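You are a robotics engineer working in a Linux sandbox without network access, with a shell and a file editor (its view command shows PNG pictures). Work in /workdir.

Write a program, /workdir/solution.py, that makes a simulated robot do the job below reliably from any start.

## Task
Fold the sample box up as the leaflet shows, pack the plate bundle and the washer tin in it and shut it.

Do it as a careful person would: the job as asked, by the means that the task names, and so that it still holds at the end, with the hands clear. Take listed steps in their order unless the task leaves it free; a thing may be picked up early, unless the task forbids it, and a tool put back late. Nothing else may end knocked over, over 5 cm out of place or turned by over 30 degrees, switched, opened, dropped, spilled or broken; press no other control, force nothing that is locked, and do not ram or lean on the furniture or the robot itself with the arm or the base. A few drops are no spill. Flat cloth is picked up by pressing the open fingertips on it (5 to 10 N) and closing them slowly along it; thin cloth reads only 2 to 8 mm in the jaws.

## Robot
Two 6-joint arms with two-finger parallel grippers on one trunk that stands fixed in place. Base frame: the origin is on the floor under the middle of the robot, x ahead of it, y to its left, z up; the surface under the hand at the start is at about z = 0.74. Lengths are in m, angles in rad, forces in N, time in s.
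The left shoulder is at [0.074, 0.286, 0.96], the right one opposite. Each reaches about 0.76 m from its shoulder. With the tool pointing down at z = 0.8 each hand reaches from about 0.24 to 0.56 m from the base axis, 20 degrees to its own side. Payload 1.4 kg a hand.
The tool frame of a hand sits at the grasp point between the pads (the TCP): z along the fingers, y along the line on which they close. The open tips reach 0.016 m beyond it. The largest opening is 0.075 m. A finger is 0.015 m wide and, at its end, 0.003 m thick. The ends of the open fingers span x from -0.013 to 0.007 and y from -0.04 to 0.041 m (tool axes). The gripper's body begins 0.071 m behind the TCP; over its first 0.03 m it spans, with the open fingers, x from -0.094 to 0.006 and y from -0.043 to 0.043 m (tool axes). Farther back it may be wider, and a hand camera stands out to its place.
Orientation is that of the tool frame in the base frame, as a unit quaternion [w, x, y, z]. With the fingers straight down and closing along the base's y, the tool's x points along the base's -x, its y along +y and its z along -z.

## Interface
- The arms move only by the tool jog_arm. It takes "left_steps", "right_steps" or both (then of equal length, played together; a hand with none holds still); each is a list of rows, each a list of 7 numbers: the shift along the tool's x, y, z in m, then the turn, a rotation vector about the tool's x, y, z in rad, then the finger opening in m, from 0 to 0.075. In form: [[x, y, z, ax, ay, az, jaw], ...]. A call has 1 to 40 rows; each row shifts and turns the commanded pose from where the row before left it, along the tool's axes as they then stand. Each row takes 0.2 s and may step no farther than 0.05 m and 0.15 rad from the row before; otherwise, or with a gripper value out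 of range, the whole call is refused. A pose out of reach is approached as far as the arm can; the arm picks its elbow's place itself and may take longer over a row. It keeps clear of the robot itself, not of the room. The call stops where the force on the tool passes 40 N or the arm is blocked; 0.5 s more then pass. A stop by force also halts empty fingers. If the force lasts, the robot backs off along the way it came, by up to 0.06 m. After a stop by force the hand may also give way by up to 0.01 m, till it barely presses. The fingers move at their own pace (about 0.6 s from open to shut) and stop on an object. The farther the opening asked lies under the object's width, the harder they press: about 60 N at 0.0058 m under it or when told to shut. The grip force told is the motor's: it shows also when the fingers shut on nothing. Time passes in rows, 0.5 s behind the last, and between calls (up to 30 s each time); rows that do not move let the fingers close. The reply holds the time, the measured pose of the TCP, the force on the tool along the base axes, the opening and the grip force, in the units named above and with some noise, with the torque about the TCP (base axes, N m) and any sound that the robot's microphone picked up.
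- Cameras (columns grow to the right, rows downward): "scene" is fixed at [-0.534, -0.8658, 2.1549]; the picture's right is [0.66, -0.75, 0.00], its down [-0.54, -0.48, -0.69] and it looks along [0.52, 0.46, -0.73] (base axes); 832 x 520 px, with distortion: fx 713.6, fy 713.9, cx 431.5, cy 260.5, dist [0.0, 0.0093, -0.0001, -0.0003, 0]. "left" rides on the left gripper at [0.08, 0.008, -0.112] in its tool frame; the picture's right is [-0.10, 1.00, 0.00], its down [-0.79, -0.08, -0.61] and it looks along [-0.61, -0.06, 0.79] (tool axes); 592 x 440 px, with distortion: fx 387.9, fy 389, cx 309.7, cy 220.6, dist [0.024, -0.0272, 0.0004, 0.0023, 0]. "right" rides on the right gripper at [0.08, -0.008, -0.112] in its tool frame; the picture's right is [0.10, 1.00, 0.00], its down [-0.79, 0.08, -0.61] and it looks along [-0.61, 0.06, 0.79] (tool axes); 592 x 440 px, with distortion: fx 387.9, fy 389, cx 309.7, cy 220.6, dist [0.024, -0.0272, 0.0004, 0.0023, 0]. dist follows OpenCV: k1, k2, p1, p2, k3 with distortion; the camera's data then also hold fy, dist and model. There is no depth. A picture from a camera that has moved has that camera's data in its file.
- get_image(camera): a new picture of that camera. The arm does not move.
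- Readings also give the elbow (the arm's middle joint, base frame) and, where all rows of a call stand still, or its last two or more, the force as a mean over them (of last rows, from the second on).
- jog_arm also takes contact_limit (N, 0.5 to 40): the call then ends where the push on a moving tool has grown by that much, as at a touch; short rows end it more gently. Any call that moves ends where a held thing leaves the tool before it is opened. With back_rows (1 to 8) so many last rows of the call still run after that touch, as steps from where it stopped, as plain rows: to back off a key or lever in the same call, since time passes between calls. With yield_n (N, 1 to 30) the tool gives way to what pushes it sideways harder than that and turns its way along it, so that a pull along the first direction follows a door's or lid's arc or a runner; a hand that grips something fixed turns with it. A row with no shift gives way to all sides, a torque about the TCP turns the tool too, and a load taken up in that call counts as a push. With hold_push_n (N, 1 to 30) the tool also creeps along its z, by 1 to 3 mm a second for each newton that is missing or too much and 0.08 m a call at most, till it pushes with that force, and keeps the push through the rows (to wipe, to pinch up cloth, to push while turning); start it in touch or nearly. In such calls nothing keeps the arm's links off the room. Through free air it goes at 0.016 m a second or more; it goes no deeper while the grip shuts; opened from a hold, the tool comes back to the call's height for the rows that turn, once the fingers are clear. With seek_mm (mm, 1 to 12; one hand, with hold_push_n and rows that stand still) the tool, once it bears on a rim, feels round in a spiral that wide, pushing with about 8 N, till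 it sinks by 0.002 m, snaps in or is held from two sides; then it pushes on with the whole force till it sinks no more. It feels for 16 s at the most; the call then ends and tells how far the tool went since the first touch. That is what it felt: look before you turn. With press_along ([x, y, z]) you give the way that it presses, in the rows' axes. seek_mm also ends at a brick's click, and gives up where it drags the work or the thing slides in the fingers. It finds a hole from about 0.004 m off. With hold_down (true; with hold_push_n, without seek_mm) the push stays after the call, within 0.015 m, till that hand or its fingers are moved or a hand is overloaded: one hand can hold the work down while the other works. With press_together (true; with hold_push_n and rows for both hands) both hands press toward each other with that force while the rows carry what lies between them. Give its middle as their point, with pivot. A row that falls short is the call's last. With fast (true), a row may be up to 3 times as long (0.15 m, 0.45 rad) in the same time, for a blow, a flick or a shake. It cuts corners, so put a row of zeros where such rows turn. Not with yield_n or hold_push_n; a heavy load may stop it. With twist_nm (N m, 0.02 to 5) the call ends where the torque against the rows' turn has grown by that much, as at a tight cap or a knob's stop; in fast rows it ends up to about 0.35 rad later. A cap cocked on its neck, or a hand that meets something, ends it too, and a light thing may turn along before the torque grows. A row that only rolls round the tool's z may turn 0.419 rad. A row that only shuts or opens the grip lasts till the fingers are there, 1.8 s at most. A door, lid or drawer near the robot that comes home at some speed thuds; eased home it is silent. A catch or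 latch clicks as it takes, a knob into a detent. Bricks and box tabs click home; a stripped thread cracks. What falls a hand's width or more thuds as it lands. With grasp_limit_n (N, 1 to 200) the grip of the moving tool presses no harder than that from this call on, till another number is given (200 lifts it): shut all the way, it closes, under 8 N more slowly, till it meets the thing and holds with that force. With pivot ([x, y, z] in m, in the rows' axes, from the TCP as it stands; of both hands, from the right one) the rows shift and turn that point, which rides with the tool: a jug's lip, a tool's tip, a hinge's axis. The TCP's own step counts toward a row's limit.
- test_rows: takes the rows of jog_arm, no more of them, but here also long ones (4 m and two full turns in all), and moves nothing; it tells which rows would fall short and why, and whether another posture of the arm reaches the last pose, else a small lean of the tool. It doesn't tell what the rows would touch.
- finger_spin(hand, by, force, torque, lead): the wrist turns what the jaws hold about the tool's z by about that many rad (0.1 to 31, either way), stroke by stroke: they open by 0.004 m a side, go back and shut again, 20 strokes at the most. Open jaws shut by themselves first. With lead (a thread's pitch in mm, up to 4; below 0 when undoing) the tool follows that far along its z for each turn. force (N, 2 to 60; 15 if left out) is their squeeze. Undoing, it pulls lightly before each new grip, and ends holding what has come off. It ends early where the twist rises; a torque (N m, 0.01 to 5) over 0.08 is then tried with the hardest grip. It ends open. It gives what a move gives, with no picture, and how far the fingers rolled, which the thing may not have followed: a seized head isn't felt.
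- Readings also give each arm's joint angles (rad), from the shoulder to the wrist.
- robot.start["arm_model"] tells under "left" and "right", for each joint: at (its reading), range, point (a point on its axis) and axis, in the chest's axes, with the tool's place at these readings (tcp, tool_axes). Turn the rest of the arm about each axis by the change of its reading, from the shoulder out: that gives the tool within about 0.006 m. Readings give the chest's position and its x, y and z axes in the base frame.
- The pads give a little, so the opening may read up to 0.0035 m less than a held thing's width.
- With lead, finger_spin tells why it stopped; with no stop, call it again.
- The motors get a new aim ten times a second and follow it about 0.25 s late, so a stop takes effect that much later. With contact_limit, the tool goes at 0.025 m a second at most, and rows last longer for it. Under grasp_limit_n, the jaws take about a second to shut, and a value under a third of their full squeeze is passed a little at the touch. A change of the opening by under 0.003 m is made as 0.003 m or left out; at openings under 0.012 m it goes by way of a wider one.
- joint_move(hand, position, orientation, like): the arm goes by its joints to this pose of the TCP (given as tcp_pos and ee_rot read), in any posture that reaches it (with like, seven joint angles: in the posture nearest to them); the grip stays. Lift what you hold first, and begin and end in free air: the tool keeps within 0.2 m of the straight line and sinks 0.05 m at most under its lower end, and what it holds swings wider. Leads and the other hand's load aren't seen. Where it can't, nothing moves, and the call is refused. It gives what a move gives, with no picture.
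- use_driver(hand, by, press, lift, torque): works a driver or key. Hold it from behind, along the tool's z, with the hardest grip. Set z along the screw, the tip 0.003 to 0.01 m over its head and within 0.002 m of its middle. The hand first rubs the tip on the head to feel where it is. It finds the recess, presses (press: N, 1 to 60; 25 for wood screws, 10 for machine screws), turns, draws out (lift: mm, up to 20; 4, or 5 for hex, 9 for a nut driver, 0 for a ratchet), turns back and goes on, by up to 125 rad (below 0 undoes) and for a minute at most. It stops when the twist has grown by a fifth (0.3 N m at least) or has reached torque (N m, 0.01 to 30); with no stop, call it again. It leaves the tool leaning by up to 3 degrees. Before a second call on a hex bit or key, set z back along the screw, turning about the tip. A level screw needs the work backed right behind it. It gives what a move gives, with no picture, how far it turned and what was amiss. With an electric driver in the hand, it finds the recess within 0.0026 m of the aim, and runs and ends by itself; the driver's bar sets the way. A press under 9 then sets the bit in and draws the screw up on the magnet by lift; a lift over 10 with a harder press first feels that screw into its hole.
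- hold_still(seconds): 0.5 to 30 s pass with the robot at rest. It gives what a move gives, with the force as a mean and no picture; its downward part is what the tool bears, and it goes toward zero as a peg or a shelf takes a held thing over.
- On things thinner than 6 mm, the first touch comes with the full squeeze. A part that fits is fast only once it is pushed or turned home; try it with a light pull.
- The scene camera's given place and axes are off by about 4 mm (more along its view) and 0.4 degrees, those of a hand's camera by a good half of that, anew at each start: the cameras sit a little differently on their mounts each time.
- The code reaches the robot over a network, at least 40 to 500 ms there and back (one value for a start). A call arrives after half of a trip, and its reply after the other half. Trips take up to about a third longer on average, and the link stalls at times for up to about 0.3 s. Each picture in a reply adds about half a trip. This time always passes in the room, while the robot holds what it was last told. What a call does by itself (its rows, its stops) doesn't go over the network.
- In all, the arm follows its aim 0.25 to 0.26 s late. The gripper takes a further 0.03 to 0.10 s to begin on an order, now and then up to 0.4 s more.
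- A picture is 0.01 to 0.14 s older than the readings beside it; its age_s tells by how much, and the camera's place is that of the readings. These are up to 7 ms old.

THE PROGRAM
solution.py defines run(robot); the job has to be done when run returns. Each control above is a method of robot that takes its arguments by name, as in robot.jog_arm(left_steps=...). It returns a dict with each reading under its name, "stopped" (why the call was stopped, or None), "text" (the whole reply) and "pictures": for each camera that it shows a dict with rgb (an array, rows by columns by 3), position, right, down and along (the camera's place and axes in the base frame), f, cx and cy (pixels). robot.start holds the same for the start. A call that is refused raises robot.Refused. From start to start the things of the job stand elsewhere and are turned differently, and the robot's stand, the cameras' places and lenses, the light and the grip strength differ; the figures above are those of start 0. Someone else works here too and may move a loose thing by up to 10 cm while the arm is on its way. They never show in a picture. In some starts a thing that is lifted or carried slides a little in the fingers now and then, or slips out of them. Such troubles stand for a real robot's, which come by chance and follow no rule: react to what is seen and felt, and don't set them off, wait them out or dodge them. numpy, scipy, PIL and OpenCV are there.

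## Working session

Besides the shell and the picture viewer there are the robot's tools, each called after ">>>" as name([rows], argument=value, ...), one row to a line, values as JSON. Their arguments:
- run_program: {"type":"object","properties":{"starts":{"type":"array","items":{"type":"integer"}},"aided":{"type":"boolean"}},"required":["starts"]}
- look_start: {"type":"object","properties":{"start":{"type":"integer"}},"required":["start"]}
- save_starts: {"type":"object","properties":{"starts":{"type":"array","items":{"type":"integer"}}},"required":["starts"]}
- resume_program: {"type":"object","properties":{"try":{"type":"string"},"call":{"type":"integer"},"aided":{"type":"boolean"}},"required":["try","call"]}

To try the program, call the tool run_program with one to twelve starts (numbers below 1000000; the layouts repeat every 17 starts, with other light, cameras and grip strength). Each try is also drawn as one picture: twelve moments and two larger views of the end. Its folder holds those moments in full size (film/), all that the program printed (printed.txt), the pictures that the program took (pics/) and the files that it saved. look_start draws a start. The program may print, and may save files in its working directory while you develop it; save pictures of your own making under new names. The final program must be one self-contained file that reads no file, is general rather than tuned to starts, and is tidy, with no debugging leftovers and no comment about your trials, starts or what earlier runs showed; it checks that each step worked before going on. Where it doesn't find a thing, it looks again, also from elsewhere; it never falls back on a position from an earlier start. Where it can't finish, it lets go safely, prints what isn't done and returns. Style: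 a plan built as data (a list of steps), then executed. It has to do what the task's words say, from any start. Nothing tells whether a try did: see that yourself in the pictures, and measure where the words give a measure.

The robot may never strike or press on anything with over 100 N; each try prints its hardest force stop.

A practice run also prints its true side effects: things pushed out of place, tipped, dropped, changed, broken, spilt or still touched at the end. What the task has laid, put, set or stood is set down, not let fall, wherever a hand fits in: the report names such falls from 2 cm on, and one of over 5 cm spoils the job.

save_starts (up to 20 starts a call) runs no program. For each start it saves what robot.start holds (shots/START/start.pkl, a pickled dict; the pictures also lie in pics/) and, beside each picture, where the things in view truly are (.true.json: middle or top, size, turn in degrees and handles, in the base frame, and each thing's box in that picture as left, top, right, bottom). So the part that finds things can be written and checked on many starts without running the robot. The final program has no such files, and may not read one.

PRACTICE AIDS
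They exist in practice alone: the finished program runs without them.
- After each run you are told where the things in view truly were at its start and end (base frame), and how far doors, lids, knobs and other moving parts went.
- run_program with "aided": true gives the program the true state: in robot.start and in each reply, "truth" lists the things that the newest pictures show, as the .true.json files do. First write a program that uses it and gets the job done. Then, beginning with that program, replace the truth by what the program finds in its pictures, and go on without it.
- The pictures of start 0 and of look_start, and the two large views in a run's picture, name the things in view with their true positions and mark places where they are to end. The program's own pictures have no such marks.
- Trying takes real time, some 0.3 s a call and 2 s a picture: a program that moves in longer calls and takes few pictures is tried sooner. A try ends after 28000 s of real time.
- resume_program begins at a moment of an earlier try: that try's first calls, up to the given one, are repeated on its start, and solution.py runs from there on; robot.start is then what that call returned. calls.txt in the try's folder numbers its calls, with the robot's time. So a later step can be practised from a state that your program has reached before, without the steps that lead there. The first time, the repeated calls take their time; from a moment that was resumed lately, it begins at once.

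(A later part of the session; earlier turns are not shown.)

```bash
cd /workdir; cat src/07_plan.py src/08_eyes.py
```

```text
# ---------------------------------------------------------------- the table and what stands on it

class Room:
    """A map of the table: its near edge, the low things on it and the tall ones at the back, which lean away."""

    CELL = 0.005
    XS, YS = np.arange(0.05, 0.95, CELL), np.arange(-0.8, 0.8, CELL)
    POINTS = grid(XS, YS, [TABLE])

    def __init__(self):
        self.edge, self.items = 0.0, {}
        self.tall = self.distances(self.POINTS[:, 0].reshape(len(self.XS), -1) > 0.45)
        self.low = np.ones_like(self.tall)

    def distances(self, taken):
        return distance_transform_edt(~taken) * self.CELL if taken.any() else np.ones(taken.shape)

    def draw(self, sights, box):
        """Makes the map from pictures: a spot is free if one of them shows wood there."""
        def cells(values):
            return np.reshape(values, (len(self.XS), -1))

        def cleaned(mask, size):
            return cv2.morphologyEx(mask.astype(np.uint8), cv2.MORPH_OPEN, np.ones((size, size), np.uint8)) > 0

        plain, seen = (np.array([pick(layer(s), s.pixels(self.POINTS)) for s in sights]) for layer in (lambda s: s.layers['plain'], lambda s: s.free))
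        wood = cleaned(cells(plain.min(0) < -0.5), 3)
        rows = wood[:, wood.sum(0) > 20]
        self.edge = np.percentile(self.XS[rows.argmax(0)], 15)
        blank = cells(panel_at(apply(inv(box), self.POINTS)) >= 0)
        free = wood | (self.distances(blank) < 0.015) | (self.XS < self.edge + 0.02)[:, None]
        for name in self.items:
            free |= cells(block_gaps(np.c_[self.POINTS, np.zeros(len(self.POINTS))], *self.item_block(name)) < 0.02)
        taken = cleaned(~free, 5)
        white = cells(np.maximum(plain, 0).sum(0) > 0.6 * seen.sum(0))
        self.tall = self.distances(np.maximum.accumulate(cleaned(taken & white, 7), 0))
        self.low = self.distances(taken)

    def item_block(self, name):
        return on_table(self.items[name]) @ pose(p=0.008 * Z), np.array([ITEMS[name].length / 2, ITEMS[name].across / 2, 0.008])

    def lookup(self, field, x, y):
        return pick(field, np.stack([y - self.YS[0], x - self.XS[0]], -1) / self.CELL)

    def gap(self, balls):
        """The least distance of some balls from what stands on the table for good."""
        x, y, height, radius = np.moveaxis(balls - [0, 0, TABLE, 0], -1, 0)
        tall = np.maximum(0.9 * self.lookup(self.tall, x - 0.45 * height, y), height - 0.28)
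        return (np.minimum(tall, np.maximum(self.lookup(self.low, x, y), height - 0.045)) - radius).min(-1)

    def item_gap(self, balls, but=()):
        gaps = [block_gaps(balls, *self.item_block(name)).min(-1) for name in self.items if name not in but]
        return np.min(gaps, 0) if gaps else np.ones(balls.shape[:-2])


# ---------------------------------------------------------------- choosing how to hold the hands, and how to get there

Key = namedtuple('Key', 'point jaw force finger tilt shape step then', defaults=(NONE, NONE, NONE, None, 0.02, 0))
Key.__doc__ = """A moment of a stroke, in the box's frame: where the finger on the side `finger` ends (or the middle between
both), the force exerted, a turn added to the hand's stance, the box's shape by then, the length of a row on the way there,
and how many seconds to stay (or FEEL: to take the height felt there as the table's)."""
FEEL = -1
Stroke = namedtuple('Stroke', 'keys stances costs touches leave', defaults=((), ()))
Stroke.__doc__ = """Keys, the stances to choose from with their costs, what the fingers may touch, and the keys to let go with."""

GAZE = unit([-0.45, 0, 0.9])
PARK = {h: Aim(tips_at(frame(-Z, -X - 0.6 * SIDE[h] * Y), np.array([0.28, 0.5 * SIDE[h], 0.98])), 0.075) for h in SIDE}
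IMPOSSIBLE = 100


def key_across(stance, key):
    return key.jaw / 2 * np.sign(stance[..., 1] @ key.finger)


def key_pose(box, stance, key):
    R = rot(key.tilt) @ stance
    lowest_corner = np.maximum(0.008 * R[..., 2:, 0], -0.002 * R[..., 2:, 0])
    return box @ tips_at(R, key.point + lowest_corner * Z, key_across(stance, key)) * [1, np.linalg.det(box), 1, 1]


def strain(gap, wanted):
    return 3 * np.maximum(0, 1 - gap / wanted) ** 2 + IMPOSSIBLE * (gap < 0)


class Planner:
    """Knows what stands in the arms' way."""

    def __init__(self, rig, room):
        self.rig, self.belief, self.room = rig, rig.belief, room

    def room_gap(self, balls):
        return np.minimum(self.room.gap(balls), trunk_gap(balls) - 0.008)

    def work_gap(self, balls, box, shape=None, touches=()):
        """The gap to table, box and items; the finger ends may touch, and whole fingers the things named."""
        index, count = np.arange(balls.shape[-2]), len(FINGER)
        ends = (index < 2 * count) & (FINGER[index % count, 2] > -0.004) & bool(touches)
        gap = np.minimum((balls[..., ~ends, 2] - balls[..., ~ends, 3] - TABLE).min(-1), self.room.item_gap(balls, touches))
        lowest = (balls[..., 2] - balls[..., 3]).reshape(-1, len(index)).min(0)
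        for name, (T, half) in zip(PANELS, panel_blocks(box, shape or self.belief.shape)):
            used = ~(index < 2 * count if name in touches else ends) & (lowest < T[2, 3] + np.abs(T[2, :3]) @ half + 0.03)
            if used.any():
                gap = np.minimum(gap, block_gaps(balls[..., used, :], T, half).min(-1))
        return gap

    def free_gap(self, balls):
        return np.minimum(self.room_gap(balls), self.work_gap(balls, self.belief.box()))

    def resting(self, hand):
        return arm_balls(hand, self.rig.q[hand], self.rig.aim[hand].jaw)

    def rate(self, hand, stroke, box, keep=40):
        """The best stances for a stroke, their costs, and the arm's shape at each key, as it is and as it is commanded."""
        q, margin = self.belief.joints(hand, np.stack([key_pose(box, stroke.stances, key) for key in stroke.keys], 1))
        extra, share = lead(hand, q, np.array([box[:3, :3] @ key.force for key in stroke.keys]), END)
        asked = q + extra
        spare = np.minimum(asked - LIMITS[:, 0], LIMITS[:, 1] - asked).min(-1)
        cost = stroke.costs + 8 * (1 - share.min(1)) ** 2 + strain(np.minimum(margin, spare + 0.1).min(1) - 0.04, 0.2)
        cost += IMPOSSIBLE * any(key.force[2] < -8 and apply(box, key.point)[0] < self.room.edge + 0.008 for key in stroke.keys)
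        fit = np.argsort(cost)[:5 * keep]
        room, work, shapes = 1.0, 1.0, []
        for i, key in enumerate(stroke.keys):
            balls, ahead = arm_balls(hand, q[fit, i], key.jaw), arm_balls(hand, asked[fit, i], key.jaw)
            room = np.minimum(room, np.minimum(self.room_gap(balls), trunk_gap(ahead) - 0.006))
            work = np.minimum(work, self.work_gap(balls, box, key.shape, stroke.touches))
            shapes.append(np.concatenate([balls, ahead], 1).astype(np.float32))
        cost = cost[fit] + strain(room, 0.025) + strain(work, 0.008)
        best = np.argsort(cost)[:keep]
        return stroke.stances[fit[best]], cost[best], np.stack(shapes, 1)[best]

    def choose(self, strokes, box, worst=IMPOSSIBLE):
        """The cost and the stances of {hand: stroke}. A second hand stays at its last key if it is one that lets go later;
        else both go in step."""
        (hand, stroke), *rest = strokes.items()
        stances, costs, shapes = self.rate(hand, stroke, box)
        if not rest or costs.min() >= worst:
            return costs.min(), {hand: stances[costs.argmin()]}
        others, other_costs, other_shapes = self.rate(*rest[0], box, 80)
        other_shapes = other_shapes[:, -1:] if rest[0][1].leave else other_shapes
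        bounds = costs[:, None] + other_costs + strain(ball_gap(shapes[:, None, 1::4, ::7], other_shapes[:, 1::4, ::7] if other_shapes.shape[1] > 1
                                                                else other_shapes[:, :, ::7]).min(-1), 0.03)
        best = worst, None
        for i, j in zip(*np.unravel_index(np.argsort(bounds, None)[:200], bounds.shape)):
            if bounds[i, j] < best[0]:
                cost = costs[i] + other_costs[j] + strain(ball_gap(shapes[i], other_shapes[j]).min(), 0.03)
                best = min(best, (cost, {hand: stances[i], OTHER[hand]: others[j]}), key=lambda b: b[0])
        return best

    def best_of(self, options, box):
        """The cost, the strokes and the stances of the best of [{hand: stroke}]."""
        best = IMPOSSIBLE, None, None
        for strokes in options:
            cost, stances = self.choose(strokes, box, best[0])
            if cost < best[0]:
                best = cost, strokes, stances
            if best[0] < 0.4:
                break
        return best

    def aim(self, stance, key):
        box = self.belief.box()
        force = box[:3, :3] @ key.force
        if key.point[2] < 0.004 and apply(box, key.point)[0] < self.room.edge + 0.004:
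            force = force * [1, 1, 0]
        return Aim(key_pose(box, stance, key), key.jaw, force, END + self.belief.sense * key_across(stance, key) * Y, key.step)

    def viewpoint(self, hand, target, azimuth, distance, lean=-0.15, cant=0.0, other=None):
        """A free pose from which a hand's camera looks at a point, nearly from this way (as for the left hand) and distance."""
        changes = grid(np.arange(-4, 5) * 0.25, [-0.15, 0, 0.15, 0.3], [0, 0.04, 0.08, 0.13])
        azimuths, leans, distances = (changes + [azimuth, lean, distance]).T[..., None]
        R = frame(-Z + 0 * leans, rot(azimuths * SIDE[hand] * Z) @ X) @ rot(leans * Y) @ rot(cant * SIDE[hand] * X)
        T = pose(R, target - distances * (R @ GAZE) - R @ self.belief.lens(hand)[:3, 3])
        q, margin = self.belief.joints(hand, T)
        balls = arm_balls(hand, q, 0.075)
        cost = changes ** 2 @ [1, 6, 40] + strain(margin - 0.05, 0.2) + strain(self.free_gap(balls) - 0.015, 0.03)
        if other:
            cost += strain(ball_gap(balls, arm_balls(OTHER[hand], self.belief.joints(OTHER[hand], other.pose)[0], 0.075)) - 0.02, 0.06)
        return Aim(T[cost.argmin()], 0.075) if cost.min() < IMPOSSIBLE else PARK[hand]

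    def slack(self, hand, paths, jaw, other):
        """By how much each path is clearer than it has to be; toward its ends it need be no clearer than they are."""
        balls = arm_balls(hand, paths, max(jaw, self.rig.aim[hand].jaw))
        gaps = np.minimum(self.free_gap(balls), ball_gap(balls, other))
        share, wanted = np.linspace(0, 1, gaps.shape[-1]), 0.045 if self.rig.carrying == hand else 0.025
        ends = np.minimum(wanted, gaps[..., [0, -1]] - 0.2 * np.abs(gaps[..., [0, -1]])) - wanted
        return (gaps - wanted + 0.002 - ends[..., :1] * ramp(share, 0.25, 0) - ends[..., 1:] * ramp(share, 0.75, 1)).min(-1)

    def route(self, hand, goal, jaw):
        """Postures that lead clear of everything to the goal, straight or by way of one between; None if there are none."""
        start, other, share = self.rig.q[hand], self.resting(OTHER[hand]), np.linspace(0, 1, 25)[:, None]
        if ball_gap(arm_balls(hand, goal, jaw), other) < 0.012:
            return None
        if self.slack(hand, start + share * (goal - start), jaw, other) > 0:
            return [start, goal]
        rng, best = np.random.default_rng(0), (-0.012, None)
        for spread in (0.15, 0.25, 0.35, 0.5, 0.7):
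            vias = (start + goal) / 2 + spread * (rng.normal(size=(30, 6)) * [0.7, 0.7, 0.7, 1, 0.7, 0.7] + [0, -1, 0, 0, 0, 0])
            vias = np.clip(vias, LIMITS[:, 0] + 0.15, LIMITS[:, 1] - 0.15)
            vias = vias[ik(hand, fk(hand, vias))[1] > 0.1, None]
            slack = self.slack(hand, start + ramp(share, 0, 0.5) * (vias - start) + ramp(share, 0.5, 1) * (goal - vias), jaw, other)
            best = max(best, (slack.max(), [start, vias[slack.argmax(), 0], goal]), key=lambda b: b[0])
            if best[0] > 0:
                break
        return best[1]

    def travel(self, aims):
        """Brings the hands to {hand: aim}: together if the straight ways are free, else one after the other."""
        rig, legs = self.rig, list(aims.items())
        if len(aims) == 2:
            paths = joint_paths({h: [rig.q[h], self.belief.joints(h, aim.pose)[0]] for h, aim in legs})
            if all(self.slack(h, paths[h], aim.jaw, arm_balls(OTHER[h], paths[OTHER[h]], 0.075)) > 0 for h, aim in legs):
                return rig.swing(paths, aims)
        aside = OTHER[legs[0][0]]
        for order in (legs, legs[::-1], [(aside, PARK[aside])] + legs):
            for hand, aim in order:
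                if rig.aim[hand] is not aim:
                    postures = self.route(hand, self.belief.joints(hand, aim.pose)[0], aim.jaw)
                    if postures is None:
                        break
                    rig.swing(joint_paths({hand: postures}), {hand: aim})
            else:
                return
        raise Failure('a hand finds no free way')


# ---------------------------------------------------------------- looking
# Views are given as for the left hand: the way from the thing to the camera, the distance, and the tool's lean and cant.

SEARCHES = [{h: (np.array([x, y * SIDE[h], TABLE]), azimuth, 0.42, 0.0) for h in SIDE}
            for x, y, azimuth in ((0.37, 0.3, 3.6), (0.38, 0.08, 1.9), (0.3, 0.28, 1.9), (0.52, 0.25, 2.6), (0.32, 0.12, 3.0), (0.42, 0.46, 3.6))]
CALIBRATIONS = [(1.6, 0.3, 0.45, 0.0), (1.3, 0.33, -0.3, 0.1), (2.9, 0.3, 0.1, 0.4), (4.6, 0.3, 0.4, 0.0)]
WATCHES = [(2.3, 0.36, -0.1), (1.5, 0.36, 0.15), (2.9, 0.42, 0.0)]


def carried_by(names):
    """These panels with all that hang on them."""
    names = list(names)
    for name in CREASES:
        if PANELS[name].parent in names:
            names.append(name)
    return names


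def angle_choices(name):
    """The angles that a crease may have, together with those that give way with it."""
    if name == 'wall top':
        wall, bend = grid(np.arange(0, 100, 6.0), np.arange(0, 100, 6.0)).T
        return {'front wall': wall, 'wall top': bend, 'inner wall': bend}
    if name == 'lid':
        return dict(zip(('back wall', 'lid'), grid(np.arange(0, 95, 3.0), np.arange(0, 100, 6.0)).T))
    return {name: np.arange(-6, 176, 3.0)}


def fits(fit, share):
    return fit is not None and fit.found.sum() >= max(20, share * fit.shown.sum())


class Eyes:
    """Keeps the belief and the map up with what the hands' cameras see."""

    def __init__(self, rig, planner):
        self.rig, self.belief, self.planner, self.room = rig, rig.belief, planner, planner.room
        self.white = {}

    def sight(self, hand):
        picture = self.rig.robot.get_image(camera=hand)['pictures'][hand]
        if hand not in self.white:
            self.white[hand] = white_of(picture)
        return Sight(self.belief, hand, picture, self.white[hand], self.rig.opening(hand), self.planner.resting(OTHER[hand]))

    def visit(self, views):
        """Takes a picture for each of {hand: arguments of Planner.viewpoint}."""
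        aims = {}
        for hand, view in views.items():
            aims[hand] = self.planner.viewpoint(hand, *view, other=aims.get(OTHER[hand]))
        self.planner.travel(aims)
        return [self.sight(hand) for hand in views]

    def visit_box(self, view):
        """Each hand looks at its end of the box."""
        lid = apply(panel_poses(self.belief.shape)['lid'], [0, 0.21, 0])
        ends = sorted(apply(self.belief.box(), np.array([[0, -0.05, 0.01], lid * [1, 0.9, 0.6]])), key=lambda p: -p[1])
        return self.visit({hand: (end, *view) for hand, end in zip(SIDE, ends)})

    def fit(self, sight, unsure=()):
        self.belief.move_on(sight.hand, sight.q)
        return fit_box(sight, carried_by(unsure))

    def register(self, sight, share=0.55):
        """Learns from a picture, if the box's edges in it fit."""
        fit = self.fit(sight)
        if fits(fit, share):
            self.belief.learn(self.belief.difference(sight.hand, sight.q, fit.view, fit.creases), fit.information)
        return fit

    def find_blank(self, sights):
        """Tries the best match of each picture, either way round, on all the pictures."""
        belief, before, best = self.belief, deepcopy(vars(self.belief)), (150, None)
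        pattern = box_pattern(sights[0], inv(sights[0].camera()) @ on_table([0.4, 0.1, np.pi]), 0.014)
        places = grid(np.arange(0.2, 0.6, 0.015), np.arange(-0.3, 0.36, 0.015), np.arange(-1.57, 1.57, 0.07))
        guesses = [(*best_place(sight, pattern, places + turn * Z), sight) for sight in sights for turn in (0, np.pi)]
        for _, place, first in sorted(guesses, key=lambda guess: -guess[0])[:6]:
            belief.sense = -np.sign(np.cos(place[2]))
            belief.place(place, 0.05, 0.1)
            found = [self.register(sight) for sight in sorted(sights, key=lambda sight: sight is not first)]
            score = sum(3 * fit.found.sum() - 2 * fit.shown.sum() for fit in found if fit)
            best = max(best, (score, deepcopy(vars(belief))), key=lambda b: b[0])
            vars(belief).update(deepcopy(before))
        vars(belief).update(best[1] or before)
        return best[1] is not None

    def spot(self, name, sights, near=None):
        place = spot_item(name, sights, near)
        if place is not None:
            self.room.items[name] = place
        return place is not None

    def survey(self):
        """Finds the blank and the items, maps the table, and learns the arms' errors from views of the blank."""
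        sights, found = self.visit(SEARCHES[0]), False
        for views in SEARCHES[1:]:
            sights += self.visit(views)
            for sight in sights[:4] if len(sights) == 4 else ():
                learn_finger_ends(self.belief, sight.hand, sight.picture, self.rig.opening(sight.hand))
            found = found or self.find_blank(sights)
            if all([self.spot(name, sights) for name in ITEMS]) and found:
                break
        if not found:
            raise Failure('the blank is not to be seen')
        self.room.draw(sights, self.belief.box())
        for view in CALIBRATIONS:
            for sight in self.visit_box(view):
                learn_finger_ends(self.belief, sight.hand, sight.picture, self.rig.opening(sight.hand))
                self.register(sight)
                sights.append(sight)
        for name in self.room.items:
            self.spot(name, sights, self.room.items[name])
        self.room.draw(sights, self.belief.box())

    def find_item(self, name):
        """Looks for an item where it was, then all over the table."""
        near = self.room.items.pop(name, None)
        views = [] if near is None else [{'left' if near[1] > 0 else 'right': (np.r_[near[:2], TABLE], 2.4, 0.33, 0.3)}]
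        if not any(self.spot(name, self.visit(view)) for view in views + SEARCHES):
            raise Failure('the %s is not to be seen' % name)

    def follow_box(self, sights, unsure):
        """Finds the box again if it was moved."""
        places = np.vstack([self.belief.x[:3], around(self.belief.x[:3], 0.13, 0.008, 0.5, 0.04)])
        scores = sum(sight.match(box_pattern(sight, sight.view(), 0.008, carried_by(unsure)), places) for sight in sights)
        if scores.max() > scores[0] + 0.1:
            self.belief.place(places[scores.argmax()], 0.008, 0.03)

    def scan(self, sights, names):
        """Finds creases anew among all the angles they may have."""
        found = [(sight, self.fit(sight, [crease for name in names for crease in angle_choices(name)])) for sight in sights]
        views = {sight: fit.view for sight, fit in found if fits(fit, 0.4)}
        for name in names if views else ():
            self.belief.assume(likeliest_shape(views, angle_choices(name)))
        return bool(views)

    def look(self, unsure=()):
        """Looks at the box with both hands, if need be from several sides, and finds the unsure creases anew."""
        self.belief.loosen(0.003, 0.02, 0.03)
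        for view in WATCHES:
            sights = self.visit_box(view)
            self.follow_box(sights, [crease for name in unsure for crease in angle_choices(name)])
            if self.scan(sights, unsure):
                found = [fit for fit in map(self.fit, sights) if fit]
                shown, seen = (np.bincount(np.concatenate([EDGE_OWNER[getattr(fit, which)] for fit in found] + [[len(PANELS)]])) for which in ('shown', 'found'))
                amiss = [name for number, name in enumerate(PANELS) if number and shown[number] >= 8 and seen[number] < 0.35 * shown[number]]
                if amiss:
                    self.scan(sights, list(dict.fromkeys('wall top' if name in FRONT else 'lid' if name == 'back wall' else name for name in amiss)))
                if any([fits(self.register(sight), 0.65) for sight in sights]):
                    return
        raise Failure('the box is not to be made out')

    def glance(self, hand):
        """Makes sure from close by that the box is where it was, and sharpens the aim."""
        self.belief.loosen(0.0005, 0.002)
        sight = self.sight(hand)
        expected = box_edges(sight, sight.view(), self.belief.shape).shown.sum()
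        if not fits(self.register(sight, 0.6), 0.5) and expected > 45:
            raise Failure('the box is not where it was')
```

```bash
cd /workdir; cat src/09_strokes.py; cat dev/wrap.py dev/fake.py dev/rep.py dev/t1.py dev/mk.sh
```

```text
# ---------------------------------------------------------------- strokes
# A crease holds about 0.2 N m and springs back to six tenths of how far it was bent, so each is overfolded and held.
# No finger gets under a flat panel, so each is first cracked: held down while the rest of the blank is tipped up.

LEANS = np.arange(-0.7, 0.75, 0.1)
SLOW = 0.0035
WALL = 0.0096


def on_panel(shape, name, along, out, depth=0.0):
    """A point of a panel, given from its crease's middle: along +x or +y, outward, and toward the inner face."""
    panel = PANELS[name]
    return apply(panel_poses(shape)[name], panel.hinge + along * np.abs(crease_axis(name)) + out * panel.out + depth * Z)


def panel_ways(shape, name):
    """The way toward a panel's far edge, and the way it moves when folded on."""
    R = panel_poses(shape)[name][:3, :3]
    return R @ PANELS[name].out, R @ Z


def stances(closing, leans=LEANS, swivels=(0,), cants=(0,)):
    """Tool orientations that close along a level way: leaning in the fingers' plane, swivelled about the
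    upright and canted sideways, each either way round, with how far they are from upright."""
    way, lean, swivel, cant = grid((1, -1), leans, swivels, cants).T[..., None]
    found = rot(swivel * Z) @ frame(-Z + 0 * way, np.cross(Z, closing) * way) @ rot(lean * Y) @ rot(cant * X)
    return found, (0.5 * lean ** 2 + 2 * cant ** 2 + 8 * swivel ** 2 * (np.ptp(swivels) < 1))[:, 0]


def edge_stances(out):
    found, costs = stances(out, swivels=(-0.1, 0, 0.1))
    return found, costs + 30 * np.maximum(0, found[:, 2, 0] - 0.35)


def any_stances():
    return stances(X, swivels=np.arange(0, 3.1, 0.26))


def above(key, height):
    return key._replace(point=key.point + height * Z, force=NONE, step=0.02, then=0)


def landing(key, height=0.07):
    """Keys that set the fingers down gently at a key."""
    return [above(key, height), above(key, 0.01), key._replace(force=NONE, step=SLOW, then=0), key]


def holding(point, panel, shape, force=22, jaw=0.05):
    """Presses a panel on the table with the open fingers, while the box takes this shape."""
    keys = landing(Key(np.r_[point[:2], CARD], jaw, -force * Z))
    return Stroke(keys[:-1] + [keys[-1]._replace(shape=shape)], *any_stances(), (panel,), [keys[2], keys[0]])


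def pinching(shape, wall, along, force, then=None):
    """Pinches a wall, sets it upright and presses the box down by it."""
    upright, thick, wide = {**shape, wall: 90}, *((WALL, 0.04) if wall == 'front wall' else (CARD, 0.06))
    key = Key(on_panel(upright, wall, along, width(wall) - 0.022, (thick - CARD) / 2), wide)
    shut = key._replace(jaw=thick - 0.002, shape=upright)
    keys = [above(key, 0.065), key, key._replace(jaw=0.03), key._replace(jaw=0.018), shut, shut, shut._replace(force=-force * Z, shape=then or upright)]
    return Stroke(keys, *stances(PANELS[wall].out), FRONT if wall == 'front wall' else (wall,), [shut, key._replace(jaw=0.04), above(key._replace(jaw=0.04), 0.065)])


def prying(shape, name, edge, along, end=44):
    """Cracks a crease of the flat blank: tips the blank up by a finger pressed against the opposite edge."""
    axis, out, length = crease_axis(edge), PANELS[edge].out, width(edge)

    def bent(angle):
        return {**shape, name: angle, edge: 0, 'held': name}

    def key(angle, reach, force, step, then=0):
        point = on_panel(bent(angle), edge, along, reach, -CARD / 2)
        return Key(point, 0.045, force, out, (0.6 * np.radians(angle) - 0.15) * axis, bent(angle), step, then)

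    def lifting(share, lift, step, then=0):
        outward, onward = panel_ways(bent(share * end), edge)
        return key(share * end, length, -6 * outward + lift * onward, step, then)

    keys = landing(key(0, length + 0.009, -3 * Z, 0.02, FEEL)) + [key(0, length, -2 * Z - 6 * out, 0.005)]
    keys += [lifting(0.08, 0.5, 0.003), lifting(0.35, 2, 0.007), lifting(0.7, 2, 0.007), lifting(1, 2, 0.007, 7),
             lifting(0.7, 0.6, 0.012), lifting(0.4, 0, 0.012), key(0.35 * end, length + 0.015, NONE, 0.012)]
    return (Stroke(keys + [above(keys[-1], 0.05)], *edge_stances(out), (edge, 'base')),
            holding(on_panel(bent(0), name, along, 0.021), name, bent(end), jaw=0.03))


def hoisting(shape, name, handle, along, spot, end=48):
    """Cracks a crease: tips the box up by a side that stands."""
    def bent(angle):
        return {**shape, name: angle, 'held': name}

    def grip(angle, depth=0.024):
        return on_panel(bent(angle), handle, along, width(handle) - depth)

    def key(share, jaw, pull=0.0, depth=0.024, step=0.008, then=0):
        angle = share * end
        way = (grip(angle + 1) - grip(angle)) / np.radians(1)
        turn = panel_poses(bent(angle))[handle][:3, :3] @ rot(-np.pi / 2 * crease_axis(handle))
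        return Key(grip(angle, depth), jaw, pull * (0.25 * way / (way @ way) + 0.4 * Z), NONE, rotvec(turn), bent(angle), step, then)

    keys = [key(0, 0.04, depth=-0.04, step=0.02), key(0, 0.04, step=0.02), key(0, 0.001), key(0, 0.001),
            key(0.35, 0.001, 1), key(0.7, 0.001, 1), key(1, 0.001, 0.7, then=7), key(0.65, 0.001, 0.3), key(0.3, 0.001),
            key(0.3, 0.04), key(0.3, 0.04), key(0.3, 0.04, depth=-0.04, step=0.02)]
    return (Stroke(keys, *stances(PANELS[handle].out), (handle,)),
            holding(on_panel(bent(0), name, *spot), name, bent(end), 20, 0.03))


def sweep_keys(bent, name, along, angles, lever, lean, jaws, finger):
    """A finger goes under a cracked panel's edge and leads it through these angles."""
    axis, out, keys = crease_axis(name), PANELS[name].out, []
    for angle in angles:
        outward, onward = panel_ways(bent(angle), name)
        rise = np.arctan2(outward[2], outward @ out) % (2 * np.pi)
        tilt = np.interp(rise, [1.6, 2.2], [lean, 0])
        way = -outward if rise + tilt > np.pi / 2 else rot(-tilt * axis) @ -Z
        point = on_panel(bent(angle), name, along, width(name), -CARD / 2) + np.interp(rise, [0.4, 1, 1.6], [0.008, 0.015, 0.013]) * way
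        push = np.interp(rise, [0.55, 1.1], [0.2, 0]) / lever
        key = Key(np.maximum(point, [-1, -1, 0]), np.interp(angle, *jaws), (0.125 + 0.12 * angle / 135) / lever * onward - push * outward,
                  finger * out, -tilt * axis, bent(angle), 0.007)
        if not keys and angle < 40:
            keys = landing(key._replace(point=point * [1, 1, 0] + 0.012 * out, force=-2 * Z, step=0.02, then=FEEL))
            key = key._replace(point=point * [1, 1, 0], force=-Z - push * out, step=0.005)
        elif not keys:
            beside = key._replace(point=point + 0.012 * out)
            keys = [above(beside, 0.06), above(beside, 0)]
        keys.append(key)
    return keys


def sweeping(shape, name, along, end, press, seconds):
    """Folds a cracked panel over, presses on it and lets it come back."""
    start = max(shape[name], 5)
    keys = sweep_keys(lambda angle: {**shape, name: angle}, name, along, np.r_[start, np.linspace(start + 10, end, 11)],
                      width(name), 0.2, ([70, 125], [0.045, 0.02]), 1)
    last = keys[-1]._replace(then=seconds)
    back = [key._replace(force=NONE) for key in keys[-1:-4:-1]]
    keys += [last._replace(force=-press * (Z + 0.25 * PANELS[name].out)) if press else last] + back + [above(back[-1], 0.06)]
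    return Stroke(keys, *edge_stances(PANELS[name].out), (name, PANELS[name].parent))


def tucking(shape, ear, roll, end=150):
    """Turns an ear of a standing side inward with the shut fingers, low down."""
    side = PANELS[ear].parent
    upward, along = np.sign(crease_axis(ear) @ PANELS[side].out), -0.017 * PANELS[side].out[0]

    def key(angle, force=0.0, depth=-0.0055, then=0):
        bent = {**shape, ear: angle}
        point = np.minimum(on_panel(bent, ear, along, 0.043, depth), [1, 1, 0.016])
        turn = np.radians(np.clip(angle, 0, 120) - 90) * roll * upward * Z
        return Key(point, 0.0, force * panel_ways(bent, ear)[1] * [1, 1, 0], NONE, turn, bent, 0.01, then)

    start = min(shape[ear], 90)
    first, last = key(start, depth=-0.028), key(0.58 * end, depth=-0.014)
    keys = [above(first, 0.06), first] + [key(angle, 3 if angle < 45 else 1.2) for angle in np.linspace(start + 10, end, 9)[:-1]]
    keys += [key(end, 1.2, then=2), last, above(last, 0.06)]
    found, costs = stances(X, np.arange(-2, 3) * 0.15, np.arange(-2, 3) * 0.2, (-0.15, 0, 0.15))
    costs = costs + 6 * np.maximum(0, -(rot(first.tilt) @ found)[:, :, 2] @ (panel_ways({**shape, ear: 0}, ear)[1] * [1, 1, 0]))
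    ahead = found[:, :, 0] @ PANELS[ear].out < 0
    return Stroke(keys, found[ahead], costs[ahead] + 0.85 - roll, (ear, side))


ROLL_PAUSE = -8


def rolling(shape, way):
    """Lifts the front wall by the inner wall's edge and rolls that over and down, till both lie between the fingers."""
    def bent(angle):
        bend = max(angle - 90, 0) / 2
        return {**shape, 'front wall': angle - 2 * bend, 'wall top': bend, 'inner wall': bend}

    def key(point, jaw, force, state):
        return Key(np.r_[0.042 * way, point], jaw, np.array(force, float), Y, NONE, state, 0.007)

    def over(state, force, away=0.0):
        return key(on_panel(state, 'inner wall', 0, 0.037, -CARD / 2 - away)[1:], 0.055, force, state)

    start = sum(shape[name] for name in FRONT)
    if start < 75:
        keys = sweep_keys(bent, 'inner wall', 0.042 * way, np.r_[max(start, 6), np.linspace(start + 10, 90, 6)], 0.117, 0.45, ([25, 80], [0, 0.055]), -1)
    else:
        keys = [above(over(shape, NONE, 0.015), 0.06), over(shape, NONE, 0.015), over(shape, (0, 1.5, -1))]
    keys += [over(bent(angle), force) for angle, force in ((120, (0, 3, -1.7)), (140, (0, 2.4, -3)), (160, (0, 1.5, -4.2))) if angle > min(start + 20, 150)]
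    keys += [key(point, jaw, force, bent(angle)) for angle, point, jaw, force in (
        (180, (-0.039, 0.058), 0.055, (0, 0, -5.5)), (200, (-0.041, 0.042), 0.05, (0, -1, -6)), (230, (-0.044, 0.025), 0.044, (0, -2, -6)),
        (240, (-0.057, 0.024), 0.03, (0, -1, -4)), (245, (-0.063, 0.024), 0.03, (0, 0, -2)))]
    free = keys[-1]._replace(force=NONE, shape=bent(270))
    keys += [keys[-1]._replace(jaw=0.03), free, above(free, 0.06)._replace(step=0.01)]
    found, costs = stances(Y, (-0.42, 0.42), (-0.08, 0, 0.08))
    used = (found[:, 2, 0] > 0) & (found[:, 0, 0] * way > 0)
    return Stroke(keys, found[used], costs[used], FRONT + ('near front ear', 'far front ear'))


def latching(shape):
    """Presses the inner wall's two tabs home."""
    keys = []
    for x in (0.035, -0.035):
        key = Key(np.array([x, -0.0775, 0.059]), 0.0, -25 * Z, shape=shape)
        keys += [above(key, 0.035), key._replace(force=-3 * Z, step=0.005), key._replace(then=0.5), key._replace(force=NONE), above(key, 0.035)]
    return Stroke(keys, *stances(Y), FRONT)


def lid_at(shape, angle):
    """The shape with the lid turned this far from the table: the back wall goes first."""
    lid = max(shape['lid'], angle - 90)
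    return {**shape, 'back wall': angle - lid, 'lid': lid}


def raising(shape, wing, end=50):
    """Cracks the back wall's crease: lifts the lid by a wing."""
    def bent(angle):
        return {**lid_at(shape, angle), wing: 95}

    def grip(angle, depth=0.022):
        return on_panel(bent(angle), wing, 0, width(wing) - depth)

    def key(angle, jaw, pull=0.0, depth=0.022, step=0.012, then=0):
        way = (grip(angle + 1) - grip(angle)) / np.radians(1)
        turn = rot(np.radians(angle - 25) * X) @ rot(np.radians(5) * crease_axis(wing))
        return Key(grip(angle, depth), jaw, pull * 0.25 * way / (way @ way), NONE, rotvec(turn), bent(angle), step, then)

    start, rest = shape['back wall'] + shape['lid'], 0.45 * end
    keys = [key(start, 0.075, depth=-0.04, step=0.02), key(start, 0.075, step=0.02), key(start, 0.03), key(start, 0.001), key(start, 0.001)]
    keys += [key(angle, 0.001, 1, then=4 * (angle == end)) for angle in np.linspace(start + 12, end, 4)]
    keys += [key(0.7 * end, 0.001), key(rest, 0.001), key(rest, 0.04), key(rest, 0.075), key(rest, 0.075, depth=-0.04, step=0.02)]
    return Stroke(keys, *stances(PANELS[wing].out), (wing,))


def lid_key(shape, angle, push=None):
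    """The shut fingers lead the lid near its front edge."""
    bent = lid_at(shape, angle)
    outward, onward = panel_ways(bent, 'lid')
    tilt = np.interp(angle, [90, 130], [0.3, 0])
    way = -outward if np.radians(angle) + tilt > np.pi / 2 else rot(-tilt * X) @ -Z
    point = on_panel(bent, 'lid', 0.025, width('lid') + CARD / 2, -CARD / 2) + np.interp(angle, [120, 150], [0.022, 0.035]) * way
    push = np.interp(angle, [80, 100, 150], [0.8, 1.6, 1.2]) if push is None else push
    return Key(point + 0.003 * Y * (angle < 150), 0.0, push * onward - np.interp(angle, [30, 70], [1.5, 0]) * outward, NONE, -tilt * X, bent, 0.012)


def lid_keys(shape, end):
    start = min(shape['back wall'] + shape['lid'], end - 2)
    first = lid_key(shape, start)
    behind = first._replace(point=first.point + 0.02 * Y)
    return [above(behind, 0.08), above(behind, 0), first] + [lid_key(shape, angle) for angle in np.linspace(start, end, 2 + int((end - start) / 11))[1:]]


def lid_stances():
    return stances(Y, swivels=(-0.2, 0, 0.2))


def tipping(shape, end=112):
    """Folds the back wall up by the lid, and lets it come back."""
    keys = lid_keys(shape, end)
    back = [lid_key({**shape, 'lid': 0.3 * (end - 90)}, angle)._replace(force=NONE) for angle in (95, 80, 65, 52)]
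    keys += [keys[-1]._replace(then=6)] + back + [back[-1]._replace(point=back[-1].point + [0, 0.035, 0.02])]
    return Stroke(keys, *lid_stances(), ('lid', 'flap'))


def shutting(shape):
    """One hand leads the lid down while the other pushes the flap in behind the front wall."""
    def flap_key(angle, flap, push, away=0.0):
        bent = {**lid_at(shape, angle), 'flap': flap}
        return Key(on_panel(bent, 'flap', -0.02, 0.031, -0.0035 - away), 0.0, push * panel_ways(bent, 'flap')[1], NONE, NONE, bent, 0.008)

    loose = max(shape['flap'], 58)
    steps = [(135, loose, 0, 0.045), (150, loose, 0, 0.025), (150, loose, 0, 0.003), (152, 85, 2), (154, 106, 4), (159, 106, 4), (164, 106, 4), (167, 106, 4)]
    lid, flap = lid_keys(shape, 124), [flap_key(*step) for step in steps]
    flap = [flap[0]._replace(shape=key.shape, step=0.02) for key in lid] + flap
    lid += [lid_key(shape, step[0]) for step in steps] + [lid_key(shape, *step) for step in ((169, 2), (175, 2.5), (180, 3), (180, 5), (180, 0))]
    lid.append(above(lid[-1], 0.06))
    away = [flap[-1]._replace(point=flap[-1].point + shift, force=NONE) for shift in ([0, -0.02, 0.012], [0, -0.04, 0.03])]
    flap += [away[min(i, 1)]._replace(shape={**key.shape, 'flap': 90}) for i, key in enumerate(lid[len(flap):])]
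    slopes, swings, rolls = grid((0.7, 0.8, 0.9), np.arange(-2, 3) * 0.25, np.arange(12) * np.pi / 6).T[..., None]
    pokes = frame(np.sin(slopes) * (rot(swings * Z) @ Y) - np.cos(slopes) * Z, Z) @ rot(rolls * Z)
    return (Stroke([key._replace(shape=other.shape) for key, other in zip(lid, flap)], *lid_stances(), ('lid', 'flap')),
            Stroke(flap, pokes, ((slopes - 0.8) ** 2 + 0.5 * swings ** 2)[:, 0], ('base',)))


def dragging(move, spot, force=9):
    """Slides the flat blank by the fingers' friction; move is its new pose in its own frame."""
    start, turn = np.r_[spot, CARD], rotvec(move[:3, :3])
    way = unit(apply(move, start) - start)
    end = Key(apply(move, start) + 0.003 * way, 0.05, -force * Z, NONE, turn, None, 0.008)
    keys, pull = landing(Key(start, 0.05, -force * Z)), force * (0.55 * way - Z)
    return Stroke(keys + [keys[-1]._replace(force=pull), end._replace(force=pull), end, above(end, 0.004), above(end, 0.07)], *any_stances(), ('base', 'lid'))


def towing(shape, move, wall):
    """Slides the box by a wall that stands."""
    grip = pinching(shape, wall, 0, 0)
    moved = [key._replace(point=apply(move, key.point), tilt=rotvec(move[:3, :3]), step=0.008) for key in grip.leave]
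    return Stroke(grip.keys + moved, grip.stances, grip.costs, tuple(PANELS))


def carrying(name, start, goal, turn, height):
    """Picks an item up at one place (x, y, yaw) and sets it down, turned by so much, at another."""
    item = ITEMS[name]
    pick = Key(np.r_[start[:2], 0.003], 0.075, NONE, NONE, -turn * Z, None, 0.006)
    put = Key(np.r_[goal[:2], height + 0.0035], 0.0, item.weight * Z, NONE, NONE, None, 0.004)
    loose = put._replace(jaw=item.across + 0.012, force=NONE)
    keys = [above(pick, 0.08), above(pick, 0.02), pick, above(pick, 0.08)._replace(jaw=0.0, force=put.force, step=0.012),
            above(put, 0.11)._replace(force=put.force), above(put, 0.012)._replace(force=put.force, step=0.012), put, loose, above(loose, 0.1)]
    return Stroke(keys, *stances(rot(goal[2] * Z) @ Y), (name,))


# ================================================================ development wrapper
import pickle, time, os, traceback
np.set_printoptions(precision=1, suppress=True, linewidth=220)
import builtins
def print(*a, **k):
    with open('log.txt', 'a') as f: builtins.print(*a, **k, file=f)
if os.environ.get('OFFLINE'): print = builtins.print
class Counter:
    def __init__(s, r, n=0): s.r, s.n, s.start, s.Refused, s.truth, s.t, s.fresh = r, n, r.start, r.Refused, {}, 0, {}
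    def __getattr__(s, k):
        f = getattr(s.r, k)
        def g(**kw):
            s.n += 1
            try: r = f(**kw)
            except s.Refused as e: print('  !! #%d refused' % s.n, k, str(e)[:150]); raise
            s.t = r.get('time', s.t)
            if r.get('stopped'): print('  !! #%d' % s.n, r['stopped'][:100])
            for l in r['text'].split('\n'):
                if any(w in l.lower() for w in ('sound', 'click', 'thud', 'hear', 'crack', 'out of reach')): print('  ** #%d' % s.n, l[:120])
            if k == 'get_image': s.fresh = things(r); s.truth.update(s.fresh)
            return r
        return g
def things(r):
    t = r.get('truth') or []
    return {x['name']: x for x in (t['things'] if isinstance(t, dict) else t)}
def tname(n, sense):
    if n == 'base': return 'sample box'
    a, b = ('right', 'left') if sense > 0 else ('left', 'right')
    return 'sample box ' + n.replace('wing', 'lid wing').replace('flap', 'lid flap').replace('near', a).replace('far', b)
def ab(n): return ''.join(w[0] for w in n.split()) if ' ' in n else n
def truth_angles(t, sense): return {n: t[tname(n, sense)]['now'] for n in CREASES if tname(n, sense) in t}
def truth_place(belief, t, angles):
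    P = panel_poses(angles); A = []; W = []
    for n, p in PANELS.items():
        if tname(n, belief.sense) in t:
            x = t[tname(n, belief.sense)]
            A.append((apply(P[p.parent], p.hinge)[:2] if p.parent else np.zeros(2)) * [belief.sense, 1]); W.append(x.get('pivot', x['centre'])[:2])
    if len(A) < 3: return None
    A = np.array(A) @ [1, 1j]; W = np.array(W) @ [1, 1j]
    r = ((W - W.mean()) * (A - A.mean()).conj()).sum(); r /= abs(r); c = W.mean() - r * A.mean()
    return np.array([c.real, c.imag, belief.x[2] + (np.angle(r) - belief.x[2] + np.pi) % (2 * np.pi) - np.pi])
SIGHTS = []
_sight = Eyes.sight
def sight_logged(self, hand):
    before = pickle.dumps(self.belief.__dict__); s = _sight(self, hand); s.n = self.rig.robot.n; s.truth = dict(self.rig.robot.fresh)
    pickle.dump(dict(belief=before, hand=hand, n=s.n, white=self.white[hand], jaw=self.rig.opening(hand), other=self.planner.resting(OTHER[hand]), truth=s.truth,
                     items=dict(self.room.items), picture={k: v for k, v in s.picture.items() if k != 'rgb'}), open('sight%04d.pkl' % s.n, 'wb'))
    return s
Eyes.sight = sight_logged
_register = Eyes.register
def register_logged(self, sight, unsure=(), *a, **k):
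    b = self.belief; tip = apply(inv(b.lens(sight.hand)), END); V = sight.view(); t0 = time.process_time()
    fit = _register(self, sight, unsure, *a, **k)
    d = (apply(inv(sight.view()), tip) - apply(inv(V), tip)) * 1000
    print('    fit #%d %s' % (sight.n, sight.hand[0]), '%d/%d' % (fit.found.sum(), fit.shown.sum()) if fit else 'NONE', d, '%.1fs' % (time.process_time() - t0))
    return fit
Eyes.register = register_logged
def report(rig, room, label=''):
    b = rig.belief; t = rig.robot.truth; A = truth_angles(t, b.sense); S = b.shape; p = truth_place(b, rig.robot.fresh, {**S, **A})
    print('  #%d %.0fs cpu%.0f' % (rig.robot.n, rig.robot.t, time.process_time()), label, 'box', b.x[:3] * [1000, 1000, 57.3], 'err', None if p is None else (b.x[:3] - p) * [1000, 1000, 57.3], 'tilt', t.get('sample box', {}).get('tilt'))
    print('     ', ' '.join('%s %.0f%s' % (ab(n), S[n], '(%.0f%s)' % (A[n], '!!' * int(abs(A[n] - S[n]) > 6)) if n in A else '') for n in CREASES if max(abs(S[n]), abs(A.get(n, 0))) > 2))
def report_items(rig, room):
    t = rig.robot.truth
    for n in ITEMS: print('     ', n, room.items[n] * [1000, 1000, 57.3] if n in room.items else None, n in t and (t[n]['centre'], t[n]['yaw'], t[n].get('tilt')))
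def save_map(room, name='map.png'):
    cv2.imwrite(name, np.dstack([(room.low == 0) * 150, np.broadcast_to((room.XS < room.edge)[:, None], room.low.shape) * 100, (room.tall == 0) * 255]).astype(np.uint8)[::-1, ::-1])
import pickle, sys, numpy as np
sys.path.insert(0,'/workdir')
import solution as S
class Fake:
    class Refused(Exception): pass
    def __init__(s, n):
        s.start = pickle.load(open(f'/workdir/shots/{n}/start.pkl','rb')); s.T={h:S.read_pose(s.start,h) for h in S.SIDE}; s.w={h:0.075 for h in S.SIDE}; s.t=0
    def reading(s):
        r=dict(s.start); r['stopped']=None; r['text']=''; r['time']=s.t
        for h in S.SIDE:
            x,y,z,w=S.Rotation.from_matrix(s.T[h][:3,:3]).as_quat(); r[h+'_ee_rot']=[w,x,y,z]; r[h+'_tcp_pos']=s.T[h][:3,3]; r[h+'_grip_width']=s.w[h]
        return r
    def joint_move(s,**k): s.t+=1; return s.reading()
    def hold_still(s,seconds): s.t+=seconds; return s.reading()
    def jog_arm(s,**k):
        n=0
        for h in S.SIDE:
            for row in k.get(h+'_steps',[]):
                assert np.linalg.norm(row[:3])<=0.05 and np.linalg.norm(row[3:6])<=0.15 and 0<=row[6]<=0.075,row
                s.T[h]=s.T[h]@S.small(np.array(row[:6])); s.w[h]=row[6]
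            n=max(n,len(k.get(h+'_steps',[])))
        s.t+=0.2*n+0.8; return s.reading()
    def get_image(s,camera): return s.reading()
import os; os.environ['OFFLINE']='1'
import pickle, sys, glob, time, numpy as np, cv2
sys.path.insert(0,'/workdir')
import solution as S
def load(run, n, belief=None):
    d=pickle.load(open(f'/workdir/runs/{run}/sight{n:04d}.pkl','rb'))
    if belief is None: belief=S.Belief.__new__(S.Belief); belief.__dict__.update(pickle.loads(d['belief']))
    f=glob.glob(f'/workdir/runs/{run}/pics/{n:03d}_{d["hand"]}.png') or [sorted(glob.glob(f'/workdir/runs/{run}/pics/*_left.png')+glob.glob(f'/workdir/runs/{run}/pics/*_right.png'),key=lambda f:int(os.path.basename(f).split('_')[0]))[::-1][::-1][[k for k in numbers(run)].index(n)-len(numbers(run))]]
    pic=dict(d['picture'],rgb=cv2.imread(f[0])[...,::-1].copy())
    s=S.Sight(belief,d['hand'],pic,d['white'],d['jaw'],d['other']); s.n=n; s.truth=d['truth']; s.d=d; return s
def numbers(run): return sorted(int(f[-8:-4]) for f in glob.glob(f'/workdir/runs/{run}/sight*.pkl'))
def overlay(s, fit=None, scale=1):
    im=s.picture['rgb'][...,::-1].copy(); im[~s.free]=im[~s.free]*0.6
    im=cv2.resize(im,None,fx=scale,fy=scale)
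    e=S.box_edges(s,s.view() if fit is None else fit.view,s.belief.shape if fit is None else dict(zip(S.CREASES,np.degrees(fit.creases))))
    for i,p in enumerate(e.pixels):
        if e.shown[i]: cv2.circle(im,tuple(int(v) for v in (p+0.5)*scale),1,(255,0,0) if fit is None else (0,200,0) if fit.found[i] else (0,0,255),-1)
    cv2.putText(im,str(s.n),(4,16),0,0.6,(0,255,255),2); return im
def sheet(ims,cols,out='/workdir/v/m.png',w=None):
    if w: ims=[cv2.resize(i,(w,i.shape[0]*w//i.shape[1]),interpolation=cv2.INTER_AREA) for i in ims]
    ims=ims+[ims[0]*0]*(-len(ims)%cols); cv2.imwrite(out,np.vstack([np.hstack(ims[i:i+cols]) for i in range(0,len(ims),cols)]))
class Stub: pass
def eyes_for(belief):
    rig=Stub(); rig.belief=belief; rig.robot=Stub(); rig.robot.truth={}; rig.robot.n=0; rig.robot.t=0; room=S.Room(); pl=S.Planner(rig,room); return S.Eyes(rig,pl)
def run(robot):
    robot = Counter(robot); rig = Rig(robot, Belief(robot.start)); room = Room(); planner = Planner(rig, room); eyes = Eyes(rig, planner)
    try: eyes.survey()
    finally: report(rig, room); report_items(rig, room); print('edge', room.edge); save_map(room)
#!/bin/bash
cd /workdir; cat src/[01]*.py "$@" > solution.py; python3 -m py_compile solution.py && wc -l solution.py
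```

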